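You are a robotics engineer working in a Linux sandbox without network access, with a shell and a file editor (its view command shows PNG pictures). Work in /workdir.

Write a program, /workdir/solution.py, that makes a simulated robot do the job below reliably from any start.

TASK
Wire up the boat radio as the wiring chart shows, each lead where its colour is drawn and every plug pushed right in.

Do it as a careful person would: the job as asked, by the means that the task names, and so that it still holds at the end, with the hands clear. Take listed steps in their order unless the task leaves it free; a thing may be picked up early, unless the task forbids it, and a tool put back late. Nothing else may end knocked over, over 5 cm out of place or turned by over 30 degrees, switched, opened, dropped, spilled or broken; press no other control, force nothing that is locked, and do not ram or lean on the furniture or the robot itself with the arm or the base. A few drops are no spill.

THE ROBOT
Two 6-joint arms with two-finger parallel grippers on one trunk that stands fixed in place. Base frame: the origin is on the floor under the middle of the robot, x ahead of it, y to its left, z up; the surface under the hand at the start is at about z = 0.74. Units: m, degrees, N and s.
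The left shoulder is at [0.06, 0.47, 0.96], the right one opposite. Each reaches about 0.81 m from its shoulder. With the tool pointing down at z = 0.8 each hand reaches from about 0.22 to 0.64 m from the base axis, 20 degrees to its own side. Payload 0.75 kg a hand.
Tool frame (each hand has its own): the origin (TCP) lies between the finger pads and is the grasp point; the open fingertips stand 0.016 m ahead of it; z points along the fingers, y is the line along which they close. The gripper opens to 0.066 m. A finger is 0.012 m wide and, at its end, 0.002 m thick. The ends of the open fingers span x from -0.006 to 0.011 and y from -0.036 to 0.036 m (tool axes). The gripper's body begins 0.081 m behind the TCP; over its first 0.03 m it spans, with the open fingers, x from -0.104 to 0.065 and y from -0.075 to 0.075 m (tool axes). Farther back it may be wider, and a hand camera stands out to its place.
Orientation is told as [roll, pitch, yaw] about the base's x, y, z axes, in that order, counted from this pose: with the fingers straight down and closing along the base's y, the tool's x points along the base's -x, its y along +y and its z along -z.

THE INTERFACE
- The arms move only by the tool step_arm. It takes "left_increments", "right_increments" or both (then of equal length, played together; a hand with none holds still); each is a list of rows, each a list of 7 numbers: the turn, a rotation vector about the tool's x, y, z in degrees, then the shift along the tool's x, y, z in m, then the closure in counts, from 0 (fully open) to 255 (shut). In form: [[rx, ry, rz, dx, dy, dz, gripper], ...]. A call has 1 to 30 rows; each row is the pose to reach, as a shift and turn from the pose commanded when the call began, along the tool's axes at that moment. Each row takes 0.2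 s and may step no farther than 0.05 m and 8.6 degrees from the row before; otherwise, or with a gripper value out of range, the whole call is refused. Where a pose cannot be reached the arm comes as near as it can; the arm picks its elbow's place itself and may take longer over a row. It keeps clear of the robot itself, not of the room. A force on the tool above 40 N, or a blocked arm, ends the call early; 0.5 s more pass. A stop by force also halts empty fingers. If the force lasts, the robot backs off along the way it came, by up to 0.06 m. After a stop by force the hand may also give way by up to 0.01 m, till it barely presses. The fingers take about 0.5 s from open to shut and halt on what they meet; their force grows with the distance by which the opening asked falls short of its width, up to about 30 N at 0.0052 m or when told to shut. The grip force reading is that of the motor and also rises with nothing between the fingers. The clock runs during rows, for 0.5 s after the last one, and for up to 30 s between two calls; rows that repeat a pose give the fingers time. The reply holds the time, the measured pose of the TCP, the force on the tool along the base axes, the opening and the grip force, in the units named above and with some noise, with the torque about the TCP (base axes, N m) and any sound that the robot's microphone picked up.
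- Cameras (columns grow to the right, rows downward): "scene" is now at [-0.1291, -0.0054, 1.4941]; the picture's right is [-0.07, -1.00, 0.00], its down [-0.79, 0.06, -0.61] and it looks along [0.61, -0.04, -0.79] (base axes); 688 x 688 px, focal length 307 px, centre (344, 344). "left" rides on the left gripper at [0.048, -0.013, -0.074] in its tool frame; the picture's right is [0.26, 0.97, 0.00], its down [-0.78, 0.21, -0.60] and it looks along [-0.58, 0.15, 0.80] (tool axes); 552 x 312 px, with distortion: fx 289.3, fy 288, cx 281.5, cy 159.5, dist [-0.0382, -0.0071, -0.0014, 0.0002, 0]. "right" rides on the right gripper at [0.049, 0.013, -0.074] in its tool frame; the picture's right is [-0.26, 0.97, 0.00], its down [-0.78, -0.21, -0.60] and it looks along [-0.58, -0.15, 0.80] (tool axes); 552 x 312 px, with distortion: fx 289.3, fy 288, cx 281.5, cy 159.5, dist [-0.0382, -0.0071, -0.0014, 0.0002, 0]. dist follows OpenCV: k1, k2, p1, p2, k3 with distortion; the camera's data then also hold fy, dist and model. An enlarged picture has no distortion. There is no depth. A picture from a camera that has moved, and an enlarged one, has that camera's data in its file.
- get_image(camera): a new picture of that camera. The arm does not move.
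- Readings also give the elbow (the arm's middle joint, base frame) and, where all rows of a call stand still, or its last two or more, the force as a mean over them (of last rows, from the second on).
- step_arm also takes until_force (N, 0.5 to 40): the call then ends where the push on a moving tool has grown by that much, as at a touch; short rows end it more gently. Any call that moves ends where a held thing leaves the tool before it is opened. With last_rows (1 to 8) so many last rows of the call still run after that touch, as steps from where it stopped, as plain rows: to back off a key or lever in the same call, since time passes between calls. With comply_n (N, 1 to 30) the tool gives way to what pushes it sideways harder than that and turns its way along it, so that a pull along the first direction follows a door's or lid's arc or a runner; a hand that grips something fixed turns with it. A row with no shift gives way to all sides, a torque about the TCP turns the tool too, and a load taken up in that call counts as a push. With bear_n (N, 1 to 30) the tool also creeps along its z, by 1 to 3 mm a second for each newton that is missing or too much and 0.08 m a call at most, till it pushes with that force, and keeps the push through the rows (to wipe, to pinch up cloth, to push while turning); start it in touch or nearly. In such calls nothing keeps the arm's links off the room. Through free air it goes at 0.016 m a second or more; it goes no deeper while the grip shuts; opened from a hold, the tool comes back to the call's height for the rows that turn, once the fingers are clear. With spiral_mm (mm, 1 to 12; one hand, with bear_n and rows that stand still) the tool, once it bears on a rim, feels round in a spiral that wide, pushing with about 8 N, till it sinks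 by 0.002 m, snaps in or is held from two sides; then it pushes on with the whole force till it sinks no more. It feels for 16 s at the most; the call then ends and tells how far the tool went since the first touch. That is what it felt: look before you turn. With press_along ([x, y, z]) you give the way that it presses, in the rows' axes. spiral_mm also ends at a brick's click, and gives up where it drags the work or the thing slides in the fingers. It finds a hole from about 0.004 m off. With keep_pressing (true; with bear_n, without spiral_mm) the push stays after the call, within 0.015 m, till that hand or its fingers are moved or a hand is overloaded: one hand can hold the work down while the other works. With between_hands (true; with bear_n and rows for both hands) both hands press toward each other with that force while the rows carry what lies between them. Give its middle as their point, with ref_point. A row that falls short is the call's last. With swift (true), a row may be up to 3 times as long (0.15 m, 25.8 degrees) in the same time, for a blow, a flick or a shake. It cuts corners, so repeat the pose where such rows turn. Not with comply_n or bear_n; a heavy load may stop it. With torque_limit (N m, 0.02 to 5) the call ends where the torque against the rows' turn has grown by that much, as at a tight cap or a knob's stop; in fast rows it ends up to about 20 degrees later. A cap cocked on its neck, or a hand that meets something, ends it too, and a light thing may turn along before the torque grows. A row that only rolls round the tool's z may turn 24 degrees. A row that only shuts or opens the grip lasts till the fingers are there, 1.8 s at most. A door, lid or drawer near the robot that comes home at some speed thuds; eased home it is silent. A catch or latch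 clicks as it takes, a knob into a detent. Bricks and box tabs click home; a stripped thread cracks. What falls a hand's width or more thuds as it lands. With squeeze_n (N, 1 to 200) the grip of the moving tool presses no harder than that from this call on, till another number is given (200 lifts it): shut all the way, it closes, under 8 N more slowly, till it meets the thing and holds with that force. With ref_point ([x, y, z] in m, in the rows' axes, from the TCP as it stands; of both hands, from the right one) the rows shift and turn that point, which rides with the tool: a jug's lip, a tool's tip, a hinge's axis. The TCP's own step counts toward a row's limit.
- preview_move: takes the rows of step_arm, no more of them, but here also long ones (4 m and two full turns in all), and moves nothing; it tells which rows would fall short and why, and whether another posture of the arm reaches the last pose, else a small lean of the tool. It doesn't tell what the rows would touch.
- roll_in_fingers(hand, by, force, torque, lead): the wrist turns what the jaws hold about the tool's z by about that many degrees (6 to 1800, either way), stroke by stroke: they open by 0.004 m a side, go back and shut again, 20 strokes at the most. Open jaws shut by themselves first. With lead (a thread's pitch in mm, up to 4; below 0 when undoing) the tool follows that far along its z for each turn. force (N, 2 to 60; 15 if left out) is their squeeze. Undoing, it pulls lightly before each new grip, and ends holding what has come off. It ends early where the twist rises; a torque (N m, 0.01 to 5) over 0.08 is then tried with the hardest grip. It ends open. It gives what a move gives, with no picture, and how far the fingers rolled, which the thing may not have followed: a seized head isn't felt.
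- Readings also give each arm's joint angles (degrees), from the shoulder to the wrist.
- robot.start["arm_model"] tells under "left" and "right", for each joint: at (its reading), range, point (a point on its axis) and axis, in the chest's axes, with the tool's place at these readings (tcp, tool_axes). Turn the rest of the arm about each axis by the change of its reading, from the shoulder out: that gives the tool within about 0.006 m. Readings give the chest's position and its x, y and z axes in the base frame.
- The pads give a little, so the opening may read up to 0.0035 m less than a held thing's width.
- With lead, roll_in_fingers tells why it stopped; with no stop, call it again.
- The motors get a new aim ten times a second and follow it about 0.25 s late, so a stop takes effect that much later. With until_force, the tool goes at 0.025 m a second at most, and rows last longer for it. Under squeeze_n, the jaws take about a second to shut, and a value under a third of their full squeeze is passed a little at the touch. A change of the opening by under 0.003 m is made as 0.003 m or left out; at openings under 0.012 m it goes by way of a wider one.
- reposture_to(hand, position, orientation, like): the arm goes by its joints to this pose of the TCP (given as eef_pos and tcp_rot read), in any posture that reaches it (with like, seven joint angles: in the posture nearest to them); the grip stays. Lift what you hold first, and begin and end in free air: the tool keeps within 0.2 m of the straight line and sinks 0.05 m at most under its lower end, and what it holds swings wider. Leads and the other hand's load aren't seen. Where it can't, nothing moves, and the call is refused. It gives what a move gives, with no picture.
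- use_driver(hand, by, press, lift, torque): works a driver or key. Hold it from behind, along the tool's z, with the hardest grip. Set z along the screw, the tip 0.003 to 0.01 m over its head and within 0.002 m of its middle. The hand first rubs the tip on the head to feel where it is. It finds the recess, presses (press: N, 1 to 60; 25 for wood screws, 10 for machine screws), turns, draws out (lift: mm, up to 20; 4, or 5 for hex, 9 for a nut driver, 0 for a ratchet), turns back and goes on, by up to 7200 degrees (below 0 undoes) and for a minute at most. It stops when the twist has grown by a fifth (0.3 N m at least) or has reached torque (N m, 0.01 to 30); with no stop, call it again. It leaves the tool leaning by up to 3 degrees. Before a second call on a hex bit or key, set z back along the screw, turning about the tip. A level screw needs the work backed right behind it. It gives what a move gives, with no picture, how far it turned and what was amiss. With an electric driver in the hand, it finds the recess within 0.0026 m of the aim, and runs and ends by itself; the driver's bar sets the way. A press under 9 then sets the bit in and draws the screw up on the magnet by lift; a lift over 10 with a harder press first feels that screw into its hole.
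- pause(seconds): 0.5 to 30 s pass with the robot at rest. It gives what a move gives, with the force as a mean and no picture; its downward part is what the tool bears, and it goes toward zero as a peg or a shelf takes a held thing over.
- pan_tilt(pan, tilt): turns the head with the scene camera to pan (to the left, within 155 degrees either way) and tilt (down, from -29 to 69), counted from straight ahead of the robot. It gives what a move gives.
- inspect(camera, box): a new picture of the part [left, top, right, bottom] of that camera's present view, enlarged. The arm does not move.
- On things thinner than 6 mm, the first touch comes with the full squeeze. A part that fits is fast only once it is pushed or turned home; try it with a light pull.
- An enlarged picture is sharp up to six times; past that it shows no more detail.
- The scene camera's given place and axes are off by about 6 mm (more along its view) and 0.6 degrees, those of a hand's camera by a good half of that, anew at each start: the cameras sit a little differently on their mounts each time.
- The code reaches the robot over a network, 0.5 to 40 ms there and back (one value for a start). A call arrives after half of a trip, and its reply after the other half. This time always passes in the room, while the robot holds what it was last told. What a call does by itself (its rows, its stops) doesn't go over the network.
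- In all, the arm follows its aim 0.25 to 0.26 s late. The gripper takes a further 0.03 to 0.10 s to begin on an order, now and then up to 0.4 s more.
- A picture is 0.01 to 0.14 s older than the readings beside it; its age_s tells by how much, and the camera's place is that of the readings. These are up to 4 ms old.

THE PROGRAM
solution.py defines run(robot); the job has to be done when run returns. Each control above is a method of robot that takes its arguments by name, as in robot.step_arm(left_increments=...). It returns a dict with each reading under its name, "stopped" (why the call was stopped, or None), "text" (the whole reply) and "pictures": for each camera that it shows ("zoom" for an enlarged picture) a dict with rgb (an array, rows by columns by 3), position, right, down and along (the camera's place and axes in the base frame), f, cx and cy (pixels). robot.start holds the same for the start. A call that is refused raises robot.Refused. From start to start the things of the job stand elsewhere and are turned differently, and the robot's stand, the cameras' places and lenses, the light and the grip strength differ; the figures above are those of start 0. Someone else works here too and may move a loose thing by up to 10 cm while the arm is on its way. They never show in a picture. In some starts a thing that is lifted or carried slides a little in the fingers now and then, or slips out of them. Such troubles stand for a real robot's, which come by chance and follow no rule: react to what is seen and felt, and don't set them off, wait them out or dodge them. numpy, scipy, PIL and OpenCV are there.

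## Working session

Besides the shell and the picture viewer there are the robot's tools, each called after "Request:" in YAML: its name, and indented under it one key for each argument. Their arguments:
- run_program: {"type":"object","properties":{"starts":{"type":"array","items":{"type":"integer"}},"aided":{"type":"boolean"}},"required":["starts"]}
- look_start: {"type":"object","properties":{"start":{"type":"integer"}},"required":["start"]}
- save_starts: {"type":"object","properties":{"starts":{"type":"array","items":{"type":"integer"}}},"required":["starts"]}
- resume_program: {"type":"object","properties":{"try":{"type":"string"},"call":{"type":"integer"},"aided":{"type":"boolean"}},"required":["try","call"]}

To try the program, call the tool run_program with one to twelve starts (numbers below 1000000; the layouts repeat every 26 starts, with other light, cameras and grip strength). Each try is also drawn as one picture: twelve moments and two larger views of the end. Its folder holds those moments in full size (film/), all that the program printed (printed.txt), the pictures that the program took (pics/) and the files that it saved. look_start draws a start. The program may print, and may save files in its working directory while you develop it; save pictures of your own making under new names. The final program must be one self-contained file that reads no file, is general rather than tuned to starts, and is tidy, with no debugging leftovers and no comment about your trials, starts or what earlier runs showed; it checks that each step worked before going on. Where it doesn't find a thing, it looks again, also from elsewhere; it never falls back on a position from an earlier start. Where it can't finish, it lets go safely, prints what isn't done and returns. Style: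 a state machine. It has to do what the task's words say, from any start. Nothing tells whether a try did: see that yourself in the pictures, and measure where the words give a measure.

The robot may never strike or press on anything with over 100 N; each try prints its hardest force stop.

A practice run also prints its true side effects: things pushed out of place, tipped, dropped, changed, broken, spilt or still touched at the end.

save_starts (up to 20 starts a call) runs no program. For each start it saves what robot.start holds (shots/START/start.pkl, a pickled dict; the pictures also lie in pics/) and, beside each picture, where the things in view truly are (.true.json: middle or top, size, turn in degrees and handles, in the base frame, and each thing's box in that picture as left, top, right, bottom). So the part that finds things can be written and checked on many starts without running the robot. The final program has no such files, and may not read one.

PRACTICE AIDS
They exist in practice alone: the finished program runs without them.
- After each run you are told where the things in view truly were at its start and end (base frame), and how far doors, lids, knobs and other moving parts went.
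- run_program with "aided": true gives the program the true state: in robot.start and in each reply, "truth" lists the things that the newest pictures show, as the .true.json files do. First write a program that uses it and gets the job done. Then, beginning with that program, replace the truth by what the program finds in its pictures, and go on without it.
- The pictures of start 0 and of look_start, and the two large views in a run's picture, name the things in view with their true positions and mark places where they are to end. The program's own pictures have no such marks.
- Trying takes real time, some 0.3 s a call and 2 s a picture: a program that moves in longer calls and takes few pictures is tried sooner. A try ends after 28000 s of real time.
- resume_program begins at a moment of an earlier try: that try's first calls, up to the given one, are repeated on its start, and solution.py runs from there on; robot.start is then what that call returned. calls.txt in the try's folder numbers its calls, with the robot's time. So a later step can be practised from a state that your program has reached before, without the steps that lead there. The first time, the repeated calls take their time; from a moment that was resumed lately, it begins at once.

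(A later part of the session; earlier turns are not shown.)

```bash
cd /workdir && sed -n 620,1050p solution.py
```

```text
        found, pixels = self.locate(view, reach)
        if len(found) < 4:
            return False
        self.sightings.append((arm, view, self.mark_rays(found), pixels))
        fit = least_squares(self.misfit, self.errors / self.PRIOR, loss="soft_l1", f_scale=2.0, max_nfev=12)
        self.adopt(fit.x * self.PRIOR)
        return True

    def misses(self, errors):
        return [view.project(self.place(rays, errors), arm.camera_at(view.reading, *self.arm_errors(errors, arm.side)))
                - pixels for arm, view, rays, pixels in self.sightings]

    def misfit(self, scaled):
        errors = scaled * self.PRIOR
        heights = (self.place(self.socket_rays, errors)[:, 2] - SOCKET_Z) / 0.0005
        fingers = [arm.finger_misses(self.arm_errors(errors, side)[1]) / 0.003 for side, arm in self.arms.items()]
        return np.concatenate([miss.ravel() / 1.2 for miss in self.misses(errors)] + fingers + [heights, scaled])


# ---------------------------------------------------------------- a plug in a picture

PLUG_HALF = np.array([0.015, 0.008, 0.008])
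PLUG_ROUNDING = 0.0025
PIN_LENGTH = 0.010
PIN_TIP = PLUG_HALF[0] + PIN_LENGTH
HUES = {"red": (358, 19), "yellow": (54, 16), "green": (128, 42), "blue": (225, 30)}       # middle and half width
RIM_MIRROR = {"red": 2e-4, "green": 2e-4, "blue": 2e-4, "yellow": 1e-4, "white": 0.5e-4}   # rim that mirrors the table


def hoop(x, radius):
    angle = np.linspace(0, 2 * np.pi, 24, endpoint=False)
    return np.stack([np.full(24, x), radius * np.cos(angle), radius * np.sin(angle)], 1)


def rounded_box(half, rounding):
    height = np.linspace(-1, 1, 240)
    angle = np.arange(240) * np.pi * (3 - np.sqrt(5))
    ball = np.stack([np.sqrt(1 - height ** 2) * np.cos(angle), np.sqrt(1 - height ** 2) * np.sin(angle), height], 1)
    return ball * rounding + np.sign(ball) * (half - rounding)


BODY = rounded_box(PLUG_HALF, PLUG_ROUNDING)
SLEEVE = np.vstack([hoop(-PLUG_HALF[0], 0.005), hoop(-0.025, 0.003)])


def outline(view, plug):
    """Points of the plug (in its own frame) that lie on its outline, with their outward normals."""
    parts = [(shape, view.project(plug.apply(shape)).astype(np.float32)) for shape in (BODY, SLEEVE)]
    points, normals = [], []
    for (shape, pixels), (_, other), count in zip(parts, parts[::-1], (72, 30)):
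        hull = cv2.convexHull(pixels, returnPoints=False)[:, 0]
        hull = np.r_[hull, hull[0]]
        sides = np.diff(pixels[hull], axis=0)
        length = np.r_[0, np.cumsum(np.linalg.norm(sides, axis=1))]
        at = (np.arange(count) + 0.5) * length[-1] / count
        point = np.stack([np.interp(at, length, shape[hull, k]) for k in range(3)], 1)
        side = sides[np.searchsorted(length, at) - 1]
        cover = cv2.convexHull(other)
        free = np.array([cv2.pointPolygonTest(cover, tuple(map(float, pixel)), True) < -length[-1] / 100
                         for pixel in view.project(plug.apply(point))])
        free &= point[:, 0] > SLEEVE[:, 0].min() + 0.001
        points.append(point[free])
        normals.append((side[:, ::-1] * [1, -1] / np.linalg.norm(side, axis=1, keepdims=True))[free])
    return np.vstack(points), np.vstack(normals)


def not_hidden(hold, camera):
    """A test for which points of a held plug the camera sees past the nearer finger (all in tool axes)."""
    def shown(points):
        points = hold.apply(points)
        hidden = np.zeros(len(points), bool)
        for y in np.sign(camera[1]) * PLUG_HALF[1] * np.array([0.97, 1.3]):
            part = np.clip((y - points[:, 1]) / (camera[1] - points[:, 1]), 0, 1)
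            x, _, z = (points + (camera - points) * part[:, None]).T
            hidden |= (z < 0.018) & (x > -0.008) & (x < 0.0135 + 0.1 * np.maximum(0, -z))
        return ~hidden
    return shown


def chroma(rgb):
    """Hue and saturation as two numbers that shading does not change."""
    rgb = np.asarray(rgb, np.float32)
    red, green, blue = np.moveaxis(rgb / (rgb.sum(-1, keepdims=True) + 12), -1, 0)
    return np.stack([(red - green) * 0.707, (red + green - 2 * blue) * 0.408], -1)


def own_shades(view, plug, colour):
    """The palest and the deepest shade of its colour that the plug's top and rear show, or None."""
    top = [[x, y, 0.008] for x in np.linspace(-0.012, 0.012, 9) for y in np.linspace(-0.005, 0.005, 5)]
    rear = [[-0.014, y, z] for z in np.linspace(-0.005, 0.005, 5) for y in np.linspace(-0.005, 0.005, 5)]
    pixels = view.sample(plug.apply([top + rear]))[0].astype(np.float32)
    hue, saturation, value = cv2.cvtColor(pixels, cv2.COLOR_RGB2HSV)[0].T
    if colour == "white":
        own = (saturation < 0.36) & (value > 100)
    else:
        own = (np.abs(wrap(hue - HUES[colour][0])) < HUES[colour][1]) & (saturation > 0.22) & (value > 35)
    if own.mean() < 0.2:
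        return None
    ranked = pixels[0, own][np.argsort(saturation[own])]
    return np.array([np.median(part, axis=0) for part in np.array_split(ranked, 3)[::2]])


def edge_scores(view, pixels, normals, steps, shades):
    """How much each step along each normal looks like the rim of a thing of those shades."""
    stride = steps[1] - steps[0]
    span = np.r_[steps[0] - stride * np.arange(4, 0, -1), steps, steps[-1] + stride * np.arange(1, 5)]
    places = (pixels[:, None] + normals[:, None] * span[:, None]).astype(np.float32)
    profile = cv2.remap(view.rgb, places, None, cv2.INTER_LINEAR).astype(np.float32)
    count = len(steps)
    inner, outer = (np.mean([profile[:, k:k + count] for k in ks], axis=0) for ks in ((1, 2, 3), (5, 6, 7)))
    slope = np.linalg.norm(np.sqrt(profile[:, 3:3 + count]) - np.sqrt(profile[:, 5:5 + count]), axis=-1)
    pale, deep = chroma(shades)

    def likeness(rgb):
        apart = chroma(rgb) - pale
        part = np.clip(apart @ (deep - pale) / (np.sum((deep - pale) ** 2) + 1e-6), 0, 1)
        apart = np.linalg.norm(apart - part[..., None] * (deep - pale), axis=-1) / 0.09
        return np.clip(rgb.sum(-1) / (0.3 * shades.sum(1).min()), 0, 1) ** 2 / (1 + apart ** 4)

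    score = likeness(inner) * (1.25 - likeness(outer)) * np.tanh(slope / 1.2) / 1.25
    return score * view.holds(places[:, 4:-4]), slope


def common_shift(score, normals, blur):
    """For each outline point, the step along its normal under the best shift of the whole outline."""
    count = score.shape[1] // 2
    spread = cv2.GaussianBlur(score, (0, 1), blur, sigmaY=1e-3)
    shifts = np.mgrid[-count:count + 1, -count:count + 1].reshape(2, -1).T
    shifts = shifts[np.linalg.norm(shifts, axis=1) <= count]
    steps = np.round(shifts @ normals.T).astype(int) + count
    return steps[spread[np.arange(len(score)), steps].sum(1).argmax()]


def fit_plug(view, colour, guess, doubt, reach, shown=None):
    """The plug's pose that best fits its outline, and the share of the outline that was found.

    `doubt` is how far the guess may be off along and about the plug's axes, `reach` how far from the
    guessed outline to look, and `shown` tells which points of the plug the fingers do not hide.
    """
    doubt = np.asarray(doubt, float)
    scale = view.focal[0] / np.linalg.norm(guess.p - view.pose.p)
    stride = max(0.6, 0.0002 * scale)
    x, share = np.zeros(6), 0.0
    for stage, search in enumerate(np.minimum(reach, (reach, max(reach / 2, 0.002), 0.002, 0.0015, 0.001))):
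        plug = guess.nudged(x * doubt)
        points, normals = outline(view, plug)
        if shown is not None:
            points, normals = points[shown(points)], normals[shown(points)]
        pixels = view.project(plug.apply(points))
        count = int(max(search * scale / stride, 4))
        steps = np.arange(-count, count + 1) * stride
        shades = own_shades(view, plug, colour)
        if shades is None:
            return guess, 0.0
        score, slope = edge_scores(view, pixels, normals, steps, shades)
        crest = np.zeros(score.shape, bool)
        crest[:, 1:-1] = (slope[:, 1:-1] >= slope[:, :-2]) & (slope[:, 1:-1] > slope[:, 2:])
        score = cv2.dilate(score, np.ones((1, 3))) * crest
        rows = np.arange(len(score))
        expected = common_shift(score, normals, 0.0008 * scale / stride) if stage == 0 else count
        near = 1 / (1 + ((np.arange(len(steps)) - np.c_[expected]) * stride / (0.002 * scale)) ** 2)
        best = np.clip((score * near).argmax(1), 1, len(steps) - 2)
        before, here, after = (slope[rows, best + k] for k in (-1, 0, 1))
        between = 0.5 * (before - after) / np.minimum(before - 2 * here + after, -1e-6)
        offset = steps[best] + stride * np.clip(between, -1, 1)
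        weight = score[rows, best] * (score[rows, best] > 0.08)
        rim = (pixels * normals).sum(1) + offset + RIM_MIRROR[colour] * scale
        noise = (0.0006 if stage < 2 else 0.0003) * scale

        def misses(y):
            return ((view.project(guess.nudged(y * doubt).apply(points)) * normals).sum(1) - rim) / noise

        for tolerance in (reach * scale / noise if stage == 0 else 2.0, 2.0, 1.0, 1.0):
            miss = misses(x)
            J = np.stack([(misses(x + step) - miss) / 0.01 for step in 0.01 * np.eye(6)], 1)
            W = weight / (1 + (miss / tolerance) ** 2)
            x = x - np.linalg.solve(J.T @ (J * W[:, None]) + np.eye(6), J.T @ (W * miss) + x)
        share = float(np.mean((weight > 0) & (np.abs(misses(x)) * noise < max(0.0006 * scale, 1.0))))
    return guess.nudged(x * doubt), share


# ---------------------------------------------------------------- the leads on the table

COLOURS = ("yellow", "red", "green", "white", "blue")
PLUG_Z = TABLE_Z + PLUG_HALF[2]
CORD_LENGTH, CORD_RADIUS = 0.38, 0.0025
WOOD = np.array([170.0, 120.0, 70.0])
SWATCHES = (("yellow", (255, 208, 45)), ("yellow", (200, 150, 25)), ("yellow", (250, 220, 100)),
            ("red", (210, 50, 35)), ("red", (230, 85, 65)), ("green", (35, 148, 58)), ("green", (75, 150, 70)),
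            ("blue", (45, 105, 215)), ("blue", (70, 110, 175)), ("white", (255, 250, 250)), ("white", (195, 175, 150)),
            (None, WOOD), (None, (215, 160, 100)), (None, (110, 70, 30)), (None, (90, 70, 50)), (None, (45, 45, 50)))


def classify(rgb, wood):
    """For each colour the index in COLOURS, or -1 for anything else; wood is the table's colour there."""
    def traits(colour):
        return np.concatenate([chroma(colour), 0.16 * np.log(np.sum(colour, -1, keepdims=True) + 20.0)], -1)
    seen = traits(np.asarray(rgb, np.float32) * (WOOD / np.maximum(wood, 10)).astype(np.float32))
    nearest = np.argmin([((seen - traits(swatch)) ** 2).sum(-1) for _, swatch in SWATCHES], axis=0)
    return np.array([COLOURS.index(name) if name else -1 for name, _ in SWATCHES])[nearest]


def cord_between(a, b):
    """Points along the likely course of a cord between two plugs."""
    ends = [plug.apply([SLEEVE[:, 0].min(), 0, 0]) for plug in (a, b)]
    t = np.linspace(0, 1, 60)[:, None]
    for reach in np.arange(0.05, 0.26, 0.01):
        course = ((1 - t) ** 3 * ends[0] + 3 * (1 - t) ** 2 * t * (ends[0] - reach * a.R[:, 0])
                  + 3 * (1 - t) * t ** 2 * (ends[1] - reach * b.R[:, 0]) + t ** 3 * ends[1])
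        if np.linalg.norm(np.diff(course, axis=0), axis=1).sum() > CORD_LENGTH:
            break
    return np.vstack([a.p, course, b.p])


class Table:
    """What the scene camera shows of the leads: a map from above, the loose plugs and the filled sockets."""

    STEP = 0.001

    def __init__(self, views, panel, wiring, seats, tried=()):
        self.views, self.frame, self.eye, self.wiring = views, panel.frame, views[0].pose.p, wiring
        first, last = panel.frame.local(panel.sockets[[0, -1]])[:, 1]
        self.corner = np.array([-0.008, first + 0.21])
        xs, ys = np.meshgrid(np.arange(self.corner[0], -0.32, -self.STEP),
                             np.arange(self.corner[1], last - 0.17, -self.STEP), indexing="ij")
        self.grid = self.frame.apply(np.stack([xs, ys, np.full_like(xs, PLUG_Z - SOCKET_Z)], -1))
        image, seen = mosaic(views, self.grid)
        wood = np.ma.median(np.ma.array(image, mask=np.dstack([~seen] * 3))[20:260], axis=0)
        self.wood = median_filter(wood.filled(np.median(image[seen], axis=0)), (81, 1), mode="nearest")
        self.labels = np.where(seen, classify(image, self.wood), -1)
        self.masks = {colour: cv2.morphologyEx((self.labels == k).astype(np.uint8), cv2.MORPH_OPEN, np.ones((3, 3))) > 0
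                      for k, colour in enumerate(COLOURS)}
        self.gaps = {k: self.gap_at(seat, wiring[k]) for k, seat in seats.items()
                     if self.is_filled(seat, wiring[k], k in tried)}
        self.stiff = np.reshape([seats[k].ahead(x).p for k in self.gaps for x in (-0.035, -0.025, -0.015, 0)], (-1, 3))
        self.begun = {wiring[k] for k in self.gaps}
        self.hanging = self.taken_by(self.begun) & (xs > -0.12)
        self.loose = []
        for colour in COLOURS:
            self.loose += [(colour, plug) for plug in self.find_plugs(colour)[:self.unseen()[colour]]]

    def unseen(self):
        """How many plugs of each colour are not accounted for."""
        seen = [self.wiring[k] for k in self.gaps] + [colour for colour, _ in self.loose]
        return Counter(self.wiring) - Counter(seen)

    def plugs_of(self, colour):
        """The loose plugs of one colour."""
        return [plug for name, plug in self.loose if name == colour]

    def add_plugs(self, other):
        """Takes over the missing plugs that another view of the table shows."""
        for colour, plug in other.loose:
            if self.unseen()[colour] and all(apart(plug.p, known.p) > 0.02 for known in self.plugs_of(colour)):
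                self.loose.append((colour, plug))

    def pixels(self, points):
        """Column and row of the map at which points of the room show."""
        flat = meet_plane(self.eye, np.asarray(points) - self.eye, PLUG_Z * UP, UP)
        return ((self.corner - self.frame.local(flat)[..., :2]) / self.STEP)[..., ::-1]

    def lookup(self, chart, points):
        u, v = np.moveaxis(np.round(self.pixels(points)).astype(int), -1, 0)
        return chart[np.clip(v, 0, chart.shape[0] - 1), np.clip(u, 0, chart.shape[1] - 1)]

    def best_view(self, point):
        return min(self.views, key=lambda view: np.abs(view.project(point) - np.array(view.rgb.shape[1::-1]) / 2).max())

    def silhouette(self, plug, corner, shape):
        mask = np.zeros(shape, np.uint8)
        for part in (BODY, SLEEVE, np.vstack([hoop(-0.025, 0.0025), hoop(-0.034, 0.0025)])):
            hull = cv2.convexHull(np.round((self.pixels(plug.apply(part)) - corner) * 8).astype(np.int32))
            cv2.fillConvexPoly(mask, hull, 1, shift=3)
        return mask

    def find_plugs(self, colour):
        """The poses of the plugs of one colour that lie on the table, the surest first."""
        own = (self.labels == COLOURS.index(colour)).astype(np.float32)
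        bare = (self.labels < 0).astype(np.float32)
        density = cv2.GaussianBlur(cv2.filter2D(own, -1, disc(9)), (0, 0), 2)
        peaks = np.argwhere((density == cv2.dilate(density, np.ones((15, 15)))) & (density > 0.45))
        own, bare = np.pad(own, 60), np.pad(bare, 60)
        found = []
        for v, u in sorted(peaks, key=lambda vu: -density[tuple(vu)])[:8]:
            guesses = []
            for yaw in range(0, 360, 12):
                inside = self.silhouette(Pose(self.grid[v, u], heading(yaw)), [u - 42, v - 42], (85, 85))
                around = cv2.dilate(inside, disc(5).astype(bool).astype(np.uint8)) - cv2.dilate(inside, np.ones((3, 3)))
                window = np.s_[v + 8:v + 113, u + 8:u + 113]
                score = (cv2.matchTemplate(own[window] - bare[window], np.float32(inside / inside.sum()), cv2.TM_CCORR)
                         - cv2.matchTemplate(own[window], np.float32(around / around.sum()), cv2.TM_CCORR))
                _, best, _, (du, dv) = cv2.minMaxLoc(score)
                place = self.grid[v, u] - self.frame.R @ [dv - 10, du - 10, 0] * self.STEP
                guesses.append((best, Pose(place, heading(yaw))))
            found.append(max(guesses, key=lambda guess: guess[0]))
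        plugs = []
        for score, guess in sorted(found, key=lambda guess: -guess[0]):
            if score > 0.35 and all(np.linalg.norm(guess.p - other.p) > 0.015 for other in plugs):
                plug, share = fit_plug(self.best_view(guess.p), colour, guess, [0.002, 0.002, 0.0005, 2, 2, 6], 0.003)
                plug = plug if share > 0.5 else guess
                plugs.append(Pose([*plug.p[:2], PLUG_Z], heading(yaw_of(plug.R))))
        return plugs

    def is_filled(self, seat, colour, tried):
        """Whether a plug of this colour hides a socket's hole; where one was put in, cords may hide part of it."""
        hole = [[PLUG_HALF[0], y, z] for y in (-0.002, 0, 0.002) for z in (-0.002, 0, 0.002)]
        top = [[x, y, PLUG_HALF[2]] for x in np.linspace(-0.012, 0.008, 6) for y in np.linspace(-0.006, 0.006, 5)]
        view, wood, own = self.best_view(seat.p), self.wood[int(self.pixels(seat.p)[0])], COLOURS.index(colour)
        hole, top = (classify(view.sample(seat.apply([points]))[0], wood) for points in (hole, top))
        if tried:
            return np.mean(hole >= 0) > 0.6 and np.mean(top == own) > 0.3
        return np.mean(hole == own) > 0.75 and np.mean(top == own) > 0.7

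    def gap_at(self, seat, colour):
        """How far a plug looks to be out of its seat, at whichever of its ends that is more."""
        view = self.best_view(seat.p)
        plug, _ = fit_plug(view, colour, seat, [0.003, 0.0005, 0.0004, 8, 1.5, 1.5], 0.005)
        home, out, seen = (view.project(pose.apply([[0.015, 0, 0.008], [-0.015, 0, 0]]))
                           for pose in (seat, seat.ahead(-0.001), plug))
        return max(0.001 * ((seen - home) * (out - home)).sum(1) / ((out - home) ** 2).sum(1))

    def taken_by(self, colours):
        return sum((self.masks[colour] for colour in colours), np.zeros(self.labels.shape, int)) > 0

    def room(self, colour):
        """For each point of the map, how far it is from the leads of the other colours."""
        return cv2.distanceTransform(np.uint8(~self.taken_by(set(COLOURS) - {colour})), cv2.DIST_L2, 3) * self.STEP

    def lying_on(self, colour):
        """The colours of the leads that cross over this one and so cut it in two on the map."""
        count, parts, stats, _ = cv2.connectedComponentsWithStats(np.uint8(self.labels == COLOURS.index(colour)))
        beside = sum((cv2.distanceTransform((parts != k).astype(np.uint8), cv2.DIST_L2, 3) < 13).astype(int)
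                     for k in range(1, count) if stats[k, cv2.CC_STAT_AREA] > 80)
        return {name for name, mask in self.masks.items() if name != colour and np.sum(mask & (beside > 1)) > 25}

    def along_cord(self, colour):
        """Poses like a lying plug's at places on a lead's cord where it is free of the other leads."""
        own = np.uint8(self.masks[colour])
        depth = cv2.distanceTransform(own, cv2.DIST_L2, 3)
        plain = (cv2.dilate(depth, np.ones((31, 31))) < 5.5) & (self.room(colour) > 0.018)
        middles = (depth == cv2.dilate(depth, np.ones((3, 3)))) & (depth > 0) & plain
        poses = []
        for v, u in np.argwhere(middles[12:-12, 12:-12]) + 12:
            near = np.argwhere(own[v - 12:v + 13, u - 12:u + 13]) - 12
            spread, axes = np.linalg.eigh(np.cov(near.T))
            if spread[1] > 30 > 6 * spread[0] and all(apart(self.grid[v, u], pose.p) > 0.02 for pose in poses):
                way = self.frame.R[:, :2] @ axes[:, 1]
                place = meet_plane(self.eye, self.grid[v, u] - self.eye, (TABLE_Z + CORD_RADIUS) * UP, UP)
                poses.append(Pose([*place[:2], PLUG_Z], heading(np.degrees(np.arctan2(way[1], way[0])))))
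        return poses

    def obstruction(self, plug, along):
        """The share of the fingers' way, at this spot along a plug, that cords on the table or in the air take up."""
        low = [[along + x, side * y, z] for x in np.linspace(-0.012, 0.008, 11) for side in (-1, 1)
               for y in (0.010, 0.013, 0.016, 0.019) for z in (-0.005, 0.002, 0.010)]
        high = [[along + x, y, z] for x in np.linspace(-0.03, 0.01, 9) for y in np.linspace(-0.026, 0.026, 14)
                for z in (0.022, 0.032)]
        seated = (np.abs(plug.local(self.stiff)[:, :2] - [along - 0.012, 0]) < [0.028, 0.036]).all(1)
        beside = cv2.dilate(self.silhouette(plug, [0, 0], self.labels.shape), np.ones((5, 5))) == 0
        return float(np.mean(self.lookup(self.taken_by(COLOURS) & beside, plug.apply(low)))
                     + 1.5 * np.mean(self.lookup(self.hanging & beside, plug.apply(high))) + 0.12 * seated.sum())

    def is_pinned(self, colour, plug):
        """Whether a cord that is plugged in lies across a plug's neck, where it would hook when the plug is lifted."""
        neck = [[x, y, 0] for x in np.arange(-0.05, -0.012, 0.002) for y in (-0.006, 0, 0.006)]
        return self.lookup(self.taken_by(self.begun - {colour}), plug.apply(neck)).sum() > 2

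    def cover(self, colour, plug):
        """The share of a plug that other leads hide."""
        inside = cv2.erode(self.silhouette(plug, [0, 0], self.labels.shape), np.ones((3, 3))) > 0
        return float(np.sum(self.taken_by(set(COLOURS) - {colour}) & inside) / max(inside.sum(), 1))


# ---------------------------------------------------------------- the wiring chart

def ink_of(tint):
    """The colour of a stroke, given as shares of the paper's red, green and blue; None for black ink."""
    hue = cv2.cvtColor(np.float32([[tint]]), cv2.COLOR_RGB2HSV)[0, 0, 0]
    return min(HUES, key=lambda ink: abs(wrap(hue - HUES[ink][0]))) if np.ptp(tint) > 0.25 else None


def leads_across(line, darkness):
    """The leads that a line across the chart cuts, left to right; a white one is drawn as its two edges."""
    edges = np.flatnonzero(np.diff(np.r_[False, line.min(1) < darkness, False])).reshape(-1, 2)
    strokes = [(a, b, ink_of(line[(a + b - 1) // 2])) for a, b in edges if b - a < len(line) / 25]
    inked = [(a, b) for a, b, ink in strokes if ink]
    if not inked:
        return ()
    width = np.median([b - a for a, b in inked])
    leads, edge = [], None
    for a, b, ink in strokes:
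        if ink:
            leads.append(ink)
        elif edge is not None and 0.5 * width < b - edge < 1.6 * width:
            leads.append("white")
            a = None
        edge = None if ink else a
    return tuple(leads)


def read_chart(view):
    """The colour drawn at each socket, left to right, or None if the picture does not show it surely."""
    image = (view.rgb / np.maximum(np.percentile(view.rgb, 97, axis=(0, 1)), 1)).astype(np.float32)
    size = image.shape[1] // 25 | 1
    paper = cv2.blur(cv2.morphologyEx(image, cv2.MORPH_CLOSE, np.ones((1, size))), (3, 3))
    is_paper = (paper.min(-1) > 0.6) & (paper.min(-1) > 0.7 * paper.max(-1))
    tints = cv2.blur(np.where(is_paper[..., None], image / np.maximum(paper, 0.1), 1).astype(np.float32), (1, 3))
    votes = Counter()
    for slope in (-0.12, -0.06, 0.0, 0.06, 0.12):
        level = cv2.warpAffine(tints, np.float32([[1, 0, 0], [slope, 1, -slope * image.shape[1] / 2]]),
                               image.shape[1::-1], borderValue=(1, 1, 1))
        readings = (leads_across(line, darkness) for line in level[::2] for darkness in (0.72, 0.8, 0.87))
        votes.update(leads for leads in readings if sorted(leads) == sorted(COLOURS * 2))
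    for leads, count in votes.most_common(1):
        if count >= 8 and count > 0.8 * sum(votes.values()):
            return leads
    return None


# ---------------------------------------------------------------- what to do next

PLUGGING_LEANS = (30, 25, 35, 20)           # of the fingers from the vertical, toward the pin
DEVICE_TOP = TABLE_Z + 0.128
HOIST_Z = TABLE_Z + CORD_LENGTH + 0.09
STAND_OFF, APPROACH_RISE = 0.09, 0.028
HAND_POINTS = np.array([[x, side * y, z] for side in (-1, 1) for x, y, z in (
    (-0.104, 0.028, -0.09), (-0.104, 0.0, -0.09), (-0.104, 0.028, -0.14), (-0.104, 0.0, -0.14), (-0.05, 0.028, -0.095),
    (-0.022, 0.075, -0.065), (0.022, 0.075, -0.065), (-0.022, 0.075, -0.1), (0.065, 0.025, -0.07),
    (-0.016, 0.042, -0.04), (0.022, 0.042, -0.04), (-0.002, 0.018, 0.016), (0.011, 0.018, 0.016))])
```

```bash
cd /workdir && sed -n 1050,1460p solution.py
```

```text
def grip_on_plug(lean, backward=False):
    """The tool's pose in the plug's frame, the fingers' lowest corner a little above the plug's underside."""
    axes = hand_axes(180 if backward else 0, lean)
    corner = axes @ [0.011, 0, 0.016]
    return Pose([-corner[0] - 0.005 * (-1 if backward else 1), 0, -0.0065 - corner[2]], axes)


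def hover_over(tool):
    """From here the hand's camera sees the plug that the tool will take, beyond the fingertips."""
    return tool.ahead(0.0, 0, -0.036)


def trailing(other, place):
    """How a plug comes to lie at a place when its cord runs to the plug `other`."""
    away = place - other.apply([-0.15, 0, 0])
    return Pose(place, heading(0.72 * np.degrees(np.arctan2(away[1], away[0]))))


def outside(polygon, point):
    """How far a point is outside a level polygon; below zero it is inside."""
    return -cv2.pointPolygonTest(polygon, (float(point[0]), float(point[1])), True)


def cheapest(options):
    """Of tuples that begin with their cost, the cheapest."""
    return min(options, key=lambda option: option[0])


@dataclass
class Move:
    """One plug to be taken by one arm with one grip, and put into a socket or else down on a spot.

    With a `tail`, the whole lead is lifted clear on the way and its other plug is let down at that place.
    With `by_cord`, `plug` is a place on the cord, by which the lead is drawn into the open.
    """
    cost: float
    colour: str
    plug: Pose
    arm: Arm
    grip: Pose
    landing: float = 0.0
    socket: int = None
    spot: Pose = None
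    tail: np.ndarray = None
    in_socket: bool = False
    by_cord: bool = False


class Planner:
    """Chooses the next move. A lead is drawn out from the others before it is plugged in, and is finished
    before the next is begun, so that no two cords hook."""

    def __init__(self, arms, panel, wiring):
        self.arms, self.panel, self.wiring = arms, panel, wiring
        self.failures, self.laid, self.relays = [], [], Counter()
        self.ends = panel.frame.local(panel.sockets[[0, -1]])[:, 1]
        self.entries = {(arm, k, lean): self.way_in(arm, k, grip_on_plug(lean))[0] + abs(lean - 30) / 25
                        for arm in arms.values() for k in range(SOCKETS) for lean in PLUGGING_LEANS}
        self.bights = {colour: np.float32(cord_between(*map(self.seat, self.sockets_of(colour)))[:, :2])
                       for colour in COLOURS}
        self.grid = panel.frame.apply([[x, y, PLUG_Z - SOCKET_Z] for x in np.arange(-0.23, -0.08, 0.02)
                                       for y in np.arange(self.ends[1] - 0.08, self.ends[0] + 0.15, 0.025)])

    def seat(self, socket):
        """The pose of a plug that is right in."""
        return Pose(self.panel.sockets[socket], self.panel.frame.R).ahead(-PLUG_HALF[0])

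    def sockets_of(self, colour):
        return [k for k in range(SOCKETS) if self.wiring[k] == colour]

    # ------------------------------------------------ what the arms can do

    def is_clear(self, tool):
        """Whether the hand keeps off the table, the devices, the aerial on the last one and the wall."""
        x, y, z = (self.panel.frame.local(tool.apply(HAND_POINTS)) + SOCKET_Z * UP).T
        first, last = self.ends
        front = np.where(z > SOCKET_Z + 0.02, -0.014, -0.003)
        in_row = (x > front) & (z < DEVICE_TOP) & (y < first + 0.06) & (y > last - 0.045)
        at_aerial = (x > 0.024) & (np.abs(y - last) < 0.025)
        return not (in_row | at_aerial | (y > first + 0.25) | (z < TABLE_Z)).any()

    def strain(self, arm, *tools):
        """How awkward the worst of these tool poses is; infinite if one is out of reach or not clear."""
        worst = 0.0
        for tool in tools:
            if np.isinf(worst) or not self.is_clear(tool) or arm.stretch(tool) > 0.975:
                return np.inf
            worst = max(worst, arm.awkwardness(arm.posture(tool)) + max(0.0, arm.stretch(tool) - 0.95) * 30)
        return worst

    def strain_to_take(self, arm, tool):
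        return self.strain(arm, tool, hover_over(tool))

    def way_in(self, arm, socket, grip):
        """The least strain for putting a plug held so into a socket, and the plug's roll for it."""
        best = np.inf, 0
        if self.panel.sockets[socket][1] * arm.sign > -0.05:
            for roll in sorted(range(-30, 31, 6), key=abs):
                plug = self.seat(socket).rolled(roll)
                if abs(roll) / 25 < best[0]:
                    approach = plug.ahead(-STAND_OFF).shifted(APPROACH_RISE * UP)
                    strain = self.strain(arm, plug.ahead(0.001) @ grip, approach @ grip)
                    best = cheapest([best, (strain + abs(roll) / 25, roll)])
        return best

    def way_down(self, arm, spot, grip):
        """The least strain for laying a plug held so on a spot, and the plug's pose for it."""
        poses = [(abs(yaw) / 70, Pose(spot.p, heading(yaw) @ spot.R)) for yaw in (0, -30, 30, -60, 60)]
        return cheapest((cost + self.strain_to_take(arm, pose @ grip), pose) for cost, pose in poses)

    def way_up(self, arm, place):
        """The least strain for letting a lead hang over a place, and the tool's pose for it."""
        outward = np.degrees(np.arctan2(*(place - arm.points[1])[1::-1]))
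        best = np.inf, None
        for extra, share, lean in ((0.0, 0.0, 60), (0.1, 0.0, 45), (0.2, 0.3, 68), (0.4, 0.6, 78)):
            if extra < best[0]:
                yaw = share * outward
                tool = Pose([*place[:2], HOIST_Z] + heading(yaw) @ [0.045, 0, 0], hand_axes(yaw, lean))
                best = cheapest([best, (extra + self.strain(arm, tool), tool)])
        return best

    def hoist_pose(self, table, move):
        """A tool pose that lifts a lead from over its middle, but does not drag its other plug under a hanging cord."""
        other = self.other_end(table, move.colour, move.plug).p

        def cost(place):
            dragged = np.linspace(other, place, 7)[1:]
            nearness = [max(0.0, 0.06 - outside(self.bights[name], point)) for name in table.begun for point in dragged]
            return apart(place, (other + move.plug.p) / 2) + 2 * (sum(nearness) + self.toward_edge(place))

        for strain, tool in (self.way_up(move.arm, place) for place in sorted(self.grid, key=cost)):
            if strain < 1.5:
                return tool
        raise Trouble(f"the {move.arm.side} arm cannot lift a lead high enough")

    def onward(self, spot, sockets, limit):
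        """The least strain for taking a plug from a spot into one of these sockets; infinite if over limit."""
        best = np.inf
        for arm, lean in itertools.product(self.arms.values(), PLUGGING_LEANS):
            entry = min(self.entries[arm, k, lean] for k in sockets)
            if entry < min(best, limit):
                best = min(best, entry + self.strain_to_take(arm, spot @ grip_on_plug(lean)))
        return best

    # ------------------------------------------------ the table

    def toward_edge(self, places):
        """How far places lie within the strip along the table's front edge."""
        return np.maximum(0.0, -0.19 - self.panel.frame.local(places)[..., 0])

    def places(self, table, colour, keep_off=None):
        """Places on the table, each with a cost for being near another lead or near the table's edge.

        `keep_off` adds, for some colours, a cost for being where that lead will hang when it is plugged in.
        """
        room = table.lookup(table.room(colour), self.grid)
        costs = 5 * np.clip((0.06 - room) / 0.05, 0, 1) + 25 * self.toward_edge(self.grid)
        for other, cost in (keep_off or {}).items():
            costs += cost * np.clip([(0.05 - outside(self.bights[other], place)) / 0.025 for place in self.grid], 0, 1)
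        return list(zip(costs, self.grid))

    def draping(self, table, colour, place, other):
        """The cost of a plug at a place being tipped up as its cord runs over a hanging one to the plug `other`."""
        way = other.apply([-0.08, 0, 0]) - place
        neck = place + np.outer((0.05, 0.09), way) / max(np.linalg.norm(way), 0.09)
        hanging = [self.bights[name] for name in table.begun - {colour}]
        return 1.5 * sum(any(outside(bight, point) < 0.005 for bight in hanging) for point in neck)

    def other_end(self, table, colour, plug):
        ends = [self.seat(k) for k in self.sockets_of(colour) if k in table.gaps]
        return (ends + [other for other in table.plugs_of(colour) if other is not plug] + [plug])[0]

    def access(self, table, colour, plug):
        """The cost of getting the fingers round a plug, and where along it they best come down."""
        taken = {along: table.obstruction(plug, along) for along in (0.0, -0.008, 0.008, -0.016, 0.016, -0.024, 0.024)
                 if self.panel.frame.local(plug.apply([along, 0, 0]))[0] < -0.02}
        landing = min(taken, key=lambda along: taken[along] + abs(along) * 4, default=0.0)
        cost = 8 * taken.get(0.0, 0.0) + 12 * taken.get(landing, 0.0) + 12 * table.cover(colour, plug)
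        return cost + 4 * table.is_pinned(colour, plug), landing

    def barring(self, colour, later):
        """The cost of a lead's cord hanging across sockets that later leads need; a taut one hangs high."""
        first, last = self.sockets_of(colour)
        taut = max(0.0, apart(*self.panel.sockets[[first, last]]) - 0.2)
        return 12 * taut * sum(self.wiring[k] in later for k in range(first + 1, last))

    def in_the_way(self, table, colour):
        """The leads, not yet begun, with a plug that would end up under or behind this one's cord."""
        return {other for other, plug in table.loose if other != colour and other not in table.begun
                and min(outside(self.bights[colour], plug.apply([x, 0, 0])) for x in (0.01, -0.03)) < 0.015}

    def order(self, table):
        """The unfinished leads, the best to do next first: those on top and with few others in their way."""
        leads = {self.wiring[k] for k in range(SOCKETS) if k not in table.gaps}
        on_top = {colour: table.lying_on(colour) for colour in leads}
        in_the_way = {colour: self.in_the_way(table, colour) for colour in leads}

        def outlook(first, waiting):
            later = waiting - {first}
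            return (2.0 * len((on_top[first] | in_the_way[first]) & later) + len(on_top[first] & later)
                    + self.barring(first, later) + min((outlook(colour, later) for colour in later), default=0.0))

        def cost(colour):
            access = min([self.access(table, colour, plug)[0] for plug in table.plugs_of(colour)] + [8.0])
            failures = sum(move.colour == colour for move in self.failures)
            return access + outlook(colour, leads) - 30 * (colour in table.begun) + failures ** 2 / 2

        return sorted(sorted(leads), key=cost)

    # ------------------------------------------------ moves

    def choose(self, table):
        """The best next move, or None if there is none."""
        for colour in self.order(table):
            if move := self.best_move(table, colour):
                return move if colour in table.begun or move.by_cord else self.make_way(table, move) or move
        return None

    def make_way(self, table, move):
        """A move that first lays aside a lead that lies on this one or in its way, the topmost first; or None."""
        def movable(colours):
            return sorted(colour for colour in colours - table.begun if self.relays[colour] < 2)

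        blockers = table.lying_on(move.colour)
        if move.socket is not None:
            blockers |= self.in_the_way(table, move.colour)
        for blocker in movable(blockers):
            pile = [blocker]
            while above := movable(table.lying_on(pile[-1]) - set(pile)):
                pile.append(above[0])
            if aside := self.best_move(table, pile[-1], make_way_for=move.colour):
                return aside
        return None

    def best_move(self, table, colour, make_way_for=None):
        """The cheapest move that gets on with a lead, or that lays it aside for another; None if there is none."""
        keep_off = {other: 4.0 if other == make_way_for else 1.0 for other in set(COLOURS) - {colour}}
        ways = [] if make_way_for else [(self.to_socket, 0.0)]
        ways.append((partial(self.to_spot, keep_off=keep_off), 3.0 + 1.5 * self.relays[colour]))
        best, limit = None, 20.0 if make_way_for else 60.0
        for (way, extra), plug in itertools.product(ways, table.plugs_of(colour)):
            access, landing = self.access(table, colour, plug)
            if move := way(table, colour, plug, limit - access - extra):
                best = replace(move, cost=move.cost + access + extra, landing=landing)
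                limit = best.cost
        return self.by_cord(table, colour, limit, keep_off) or best

    def grasp(self, colour, plug, arm, grip, extra):
        """The move that takes a plug so; it costs the more, the more often much the same move has failed."""
        setbacks = sum(1.0 + 2.0 * (np.allclose(old.grip.R, grip.R) and old.arm is arm) for old in self.failures
                       if old.colour == colour and apart(old.plug.p, plug.p) < 0.02)
        return Move(self.strain_to_take(arm, plug @ grip) + setbacks + extra, colour, plug, arm, grip)

    def tail_for(self, table, move, places, held, side, sockets=()):
        """The cost and the place for letting a lead's hanging plug down to one side of where the held one goes."""
        options = [(cost + 12 * abs(apart(place, held.p) - 0.29) + self.draping(table, move.colour, place, held), place)
                   for cost, place in places if 0.2 < apart(place, held.p) < 0.35 and (place - held.p)[1] * side > 0.12]
        best = np.inf, None
        for cost, place in sorted(options, key=lambda option: option[0]):
            if cost < best[0] and (cost := cost + self.way_up(move.arm, place)[0]) < best[0]:
                cost += min(self.onward(trailing(held, place), sockets, best[0] - cost), 6.0) if sockets else 0.0
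                best = cheapest([best, (cost, place)])
        return best

    def to_socket(self, table, colour, plug, limit):
        """The cheapest move under limit that takes a plug straight into a socket, or None."""
        free = [k for k in self.sockets_of(colour) if k not in table.gaps]
        best = None
        for arm, socket in itertools.product(self.arms.values(), free):
            moves = [self.grasp(colour, plug, arm, grip_on_plug(lean), self.entries[arm, socket, lean])
                     for lean in PLUGGING_LEANS if self.entries[arm, socket, lean] < limit]
            move = min(moves, key=lambda move: move.cost, default=None)
            if move and move.cost < limit and len(free) == 2:
                other = sum(free) - socket
                cost, move.tail = self.tail_for(table, move, self.places(table, colour), self.seat(socket),
                                                np.sign(socket - other), [other])
                move.cost += cost
            if move and move.cost < limit:
                best, limit = replace(move, socket=socket), move.cost
        return best

    def spots(self, table, colour, plug, places, lifted=False):
        """Poses for a plug to wait at, turned as its cord will turn it; with costs, the cheapest first."""
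        other = self.other_end(table, colour, plug)
        sockets = [self.seat(k).p for k in self.sockets_of(colour) if k not in table.gaps]
        found = []
        for cost, place in places:
            cost += 3 * min((apart(place, socket) for socket in sockets), default=0.0)
            if lifted:
                found += [(cost, Pose(place, heading(yaw))) for yaw in (-55, 55)]
            elif apart(place, other.p) < CORD_LENGTH - 0.03:
                cramped = np.clip((0.14 - apart(place, other.apply([-0.15, 0, 0]))) / 0.08, 0, 1)
                cost += 3 * cramped + self.draping(table, colour, place, other) + apart(place, plug.p)
                found.append((cost, trailing(other, place)))
        return sorted(found, key=lambda option: option[0])

    def to_spot(self, table, colour, plug, limit, keep_off):
        """The cheapest move under limit that lays a plug where an arm can take it into a socket, or None."""
        free = [k for k in self.sockets_of(colour) if k not in table.gaps]
        grips = [(grip_on_plug(lean), abs(lean - 20) / 40) for lean in (40, 30, 20, 15, 10, 5, 0)]
        if len(free) < 2:
            grips += [(grip_on_plug(lean, True), 0.8) for lean in (25, 10, 0)]
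        takes = [self.grasp(colour, plug, arm, *grip) for arm in self.arms.values() for grip in grips if limit > 0]
        takes = sorted((take for take in takes if take.cost < limit), key=lambda take: take.cost)
        best, places = None, self.places(table, colour, keep_off if len(free) == 2 else None)
        for cost, spot in self.spots(table, colour, plug, places, len(free) == 2) if takes else []:
            if cost + takes[0].cost > limit:
                break
            cost += 3 * (apart(spot.p, plug.p) < 0.05)
            cost += sum(old.colour == colour and apart(old.spot.p, spot.p) < 0.06 for old in self.laid)
            cost += self.onward(spot, free, limit - cost - takes[0].cost)
            for take in (take for take in takes if cost + take.cost < limit):
                strain, laid = self.way_down(take.arm, spot, take.grip)
                move = replace(take, cost=cost + take.cost + strain, spot=laid)
                if move.cost < limit and len(free) == 2:
                    tail_cost, move.tail = self.tail_for(table, move, places, spot, -np.sign(yaw_of(spot.R)))
                    move.cost += 0.8 * tail_cost
                if move.cost < limit:
                    best, limit = move, move.cost
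        return best

    def by_cord(self, table, colour, limit, keep_off):
        """The cheapest move under limit that draws a lead by its cord, for plugs out of sight or reach; or None."""
        extra, best = 11.0 + 2.0 * self.relays[colour], None
        if extra > limit or self.relays[colour] > 7:
            return None
        seats = [self.seat(k).p for k in self.sockets_of(colour) if k in table.gaps]
        holds = [hold for hold in table.along_cord(colour) if all(apart(hold.p, seat) > 0.12 for seat in seats)]
        places = [(cost + 20 * abs(self.panel.frame.local(place)[0] + 0.16), place)
                  for cost, place in self.places(table, colour, None if seats else keep_off)]
        for hold, backward, arm, lean in itertools.product(holds, (False, True), self.arms.values(), (10, 30)):
            slack = min([apart(hold.p, plug.p) for plug in table.plugs_of(colour)]
                        or [CORD_LENGTH - apart(hold.p, seat) for seat in seats] or [0.0])
            take = self.grasp(colour, hold, arm, grip_on_plug(lean, backward), extra + 12 * slack)
            if take.cost < limit:
                options = [(cost + 20 * abs(apart(place, hold.p) - 0.12), place) for cost, place in places
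                           if all(apart(place, seat) < apart(hold.p, seat) + 0.03 for seat in seats)]
                for cost, place in sorted(options, key=lambda option: option[0])[:8]:
                    if take.cost + cost < limit:
                        strain, laid = self.way_down(arm, Pose(place, hold.R), take.grip)
                        if take.cost + cost + strain < limit:
                            best = replace(take, cost=take.cost + cost + strain, spot=laid, by_cord=True)
                            limit = best.cost
        return best

    def reseat(self, socket, gap):
        """The move that takes hold of a plug in its socket to push it home, or None."""
        plug = self.seat(socket).ahead(-max(gap, 0.0))
        colour = self.wiring[socket]
        moves = [self.grasp(colour, plug, arm, grip_on_plug(lean), abs(lean - 30) / 25 - arm.sign * plug.p[1])
                 for arm in self.arms.values() for lean in range(10, 50, 5)]
        best = min(moves, key=lambda move: move.cost)
        return replace(best, socket=socket, in_socket=True) if np.isfinite(best.cost) else None


# ---------------------------------------------------------------- the job

JAW_GAP = 0.030
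CARRY_Z = TABLE_Z + 0.085
HELD_WIDTHS = (0.0115, 0.0178)
GAP_NOISE, SEATED_GAP, LARGEST_GAP = 0.0006, 0.0009, 0.0025
SWING_ROWS = 6          # one swing of a hanging lead; easing over this long does not set it swinging
MOST_MOVES, MOST_TROUBLES = 50, 80
FAILED_FITS = (ArithmeticError, LookupError, ValueError, cv2.error)     # what a fit to a poor picture may raise
HOLD_DOUBTS = ((0.0012, [0.0015, 0.0003, 0.0015, 0.7, 3, 0.7]), (0.005, [0.002, 0.0003, 0.002, 1, 6, 1]),
               (0.014, [0.006, 0.0003, 0.006, 1, 15, 1]))
SEARCH = 0.003 * np.array([(0, 0), (0, 1), (0, -1), (1, 0), (-1, 0), (1, 1), (-1, 1), (1, -1), (-1, -1),
                           (0, 2), (0, -2)])
CALIBRATION = {        # beside which socket, how far before and above it; the hand's yaw, pitch and roll
    "left": [(1.5, 0.15, 0.09, 0, 18, 0), (0.3, 0.12, 0.06, 0, 30, 25), (1.5, 0.10, 0.05, -15, 22, 0),
             (2.3, 0.09, 0.04, 22, 30, 0), (3.3, 0.10, 0.04, 0, 30, -20), (4.0, 0.17, 0.05, 0, 30, 0)],
    "right": [(7.3, 0.15, 0.09, 0, 18, 0), (8.6, 0.12, 0.06, 0, 25, 25), (7.6, 0.10, 0.05, 0, 30, -25),
              (6.3, 0.09, 0.04, -22, 30, 0), (4.5, 0.10, 0.04, 0, 30, 20), (3.5, 0.17, 0.05, 0, 30, 0)]}


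class Job:
    """The state machine: each state does one step, checks it and returns the next state."""

    def __init__(self, robot):
        self.robot = robot
        self.arms = {side: Arm(robot, side) for side in SIDES}
        self.wide = self.wiring = self.panel = self.planner = self.table = None
        self.move = self.hold = self.target = self.failed = None
        self.attempts, self.pushes, self.gaps_when_pushed = Counter(), Counter(), {}

    def run(self):
        state = self.clear_view
        while state is not None:
            try:
                state = state()
            except (Trouble, self.robot.Refused, *FAILED_FITS) as trouble:
                print(f"{state.__name__}: {trouble}")
                self.failed = state.__name__
                self.attempts["troubles"] += 1
                state = self.recover if self.attempts["troubles"] <= MOST_TROUBLES else self.report

    # ------------------------------------------------ helpers

    def picture(self, box=None):
        """A picture from the scene camera, or an enlarged part of its view."""
        if box is None:
            view = View(self.robot.get_image(camera="scene")["pictures"]["scene"])
        else:
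            view = View(self.robot.inspect(camera="scene", box=[int(side) for side in box])["pictures"]["zoom"])
        if self.panel is not None:
            view.pose = self.panel.geometry(self.panel.errors)[0] @ self.panel.eye.inverse() @ view.given
        return view

    def enlarged(self, xs, ys, z, count):
        """A row of enlarged pictures that together show a level rectangle of the room."""
```

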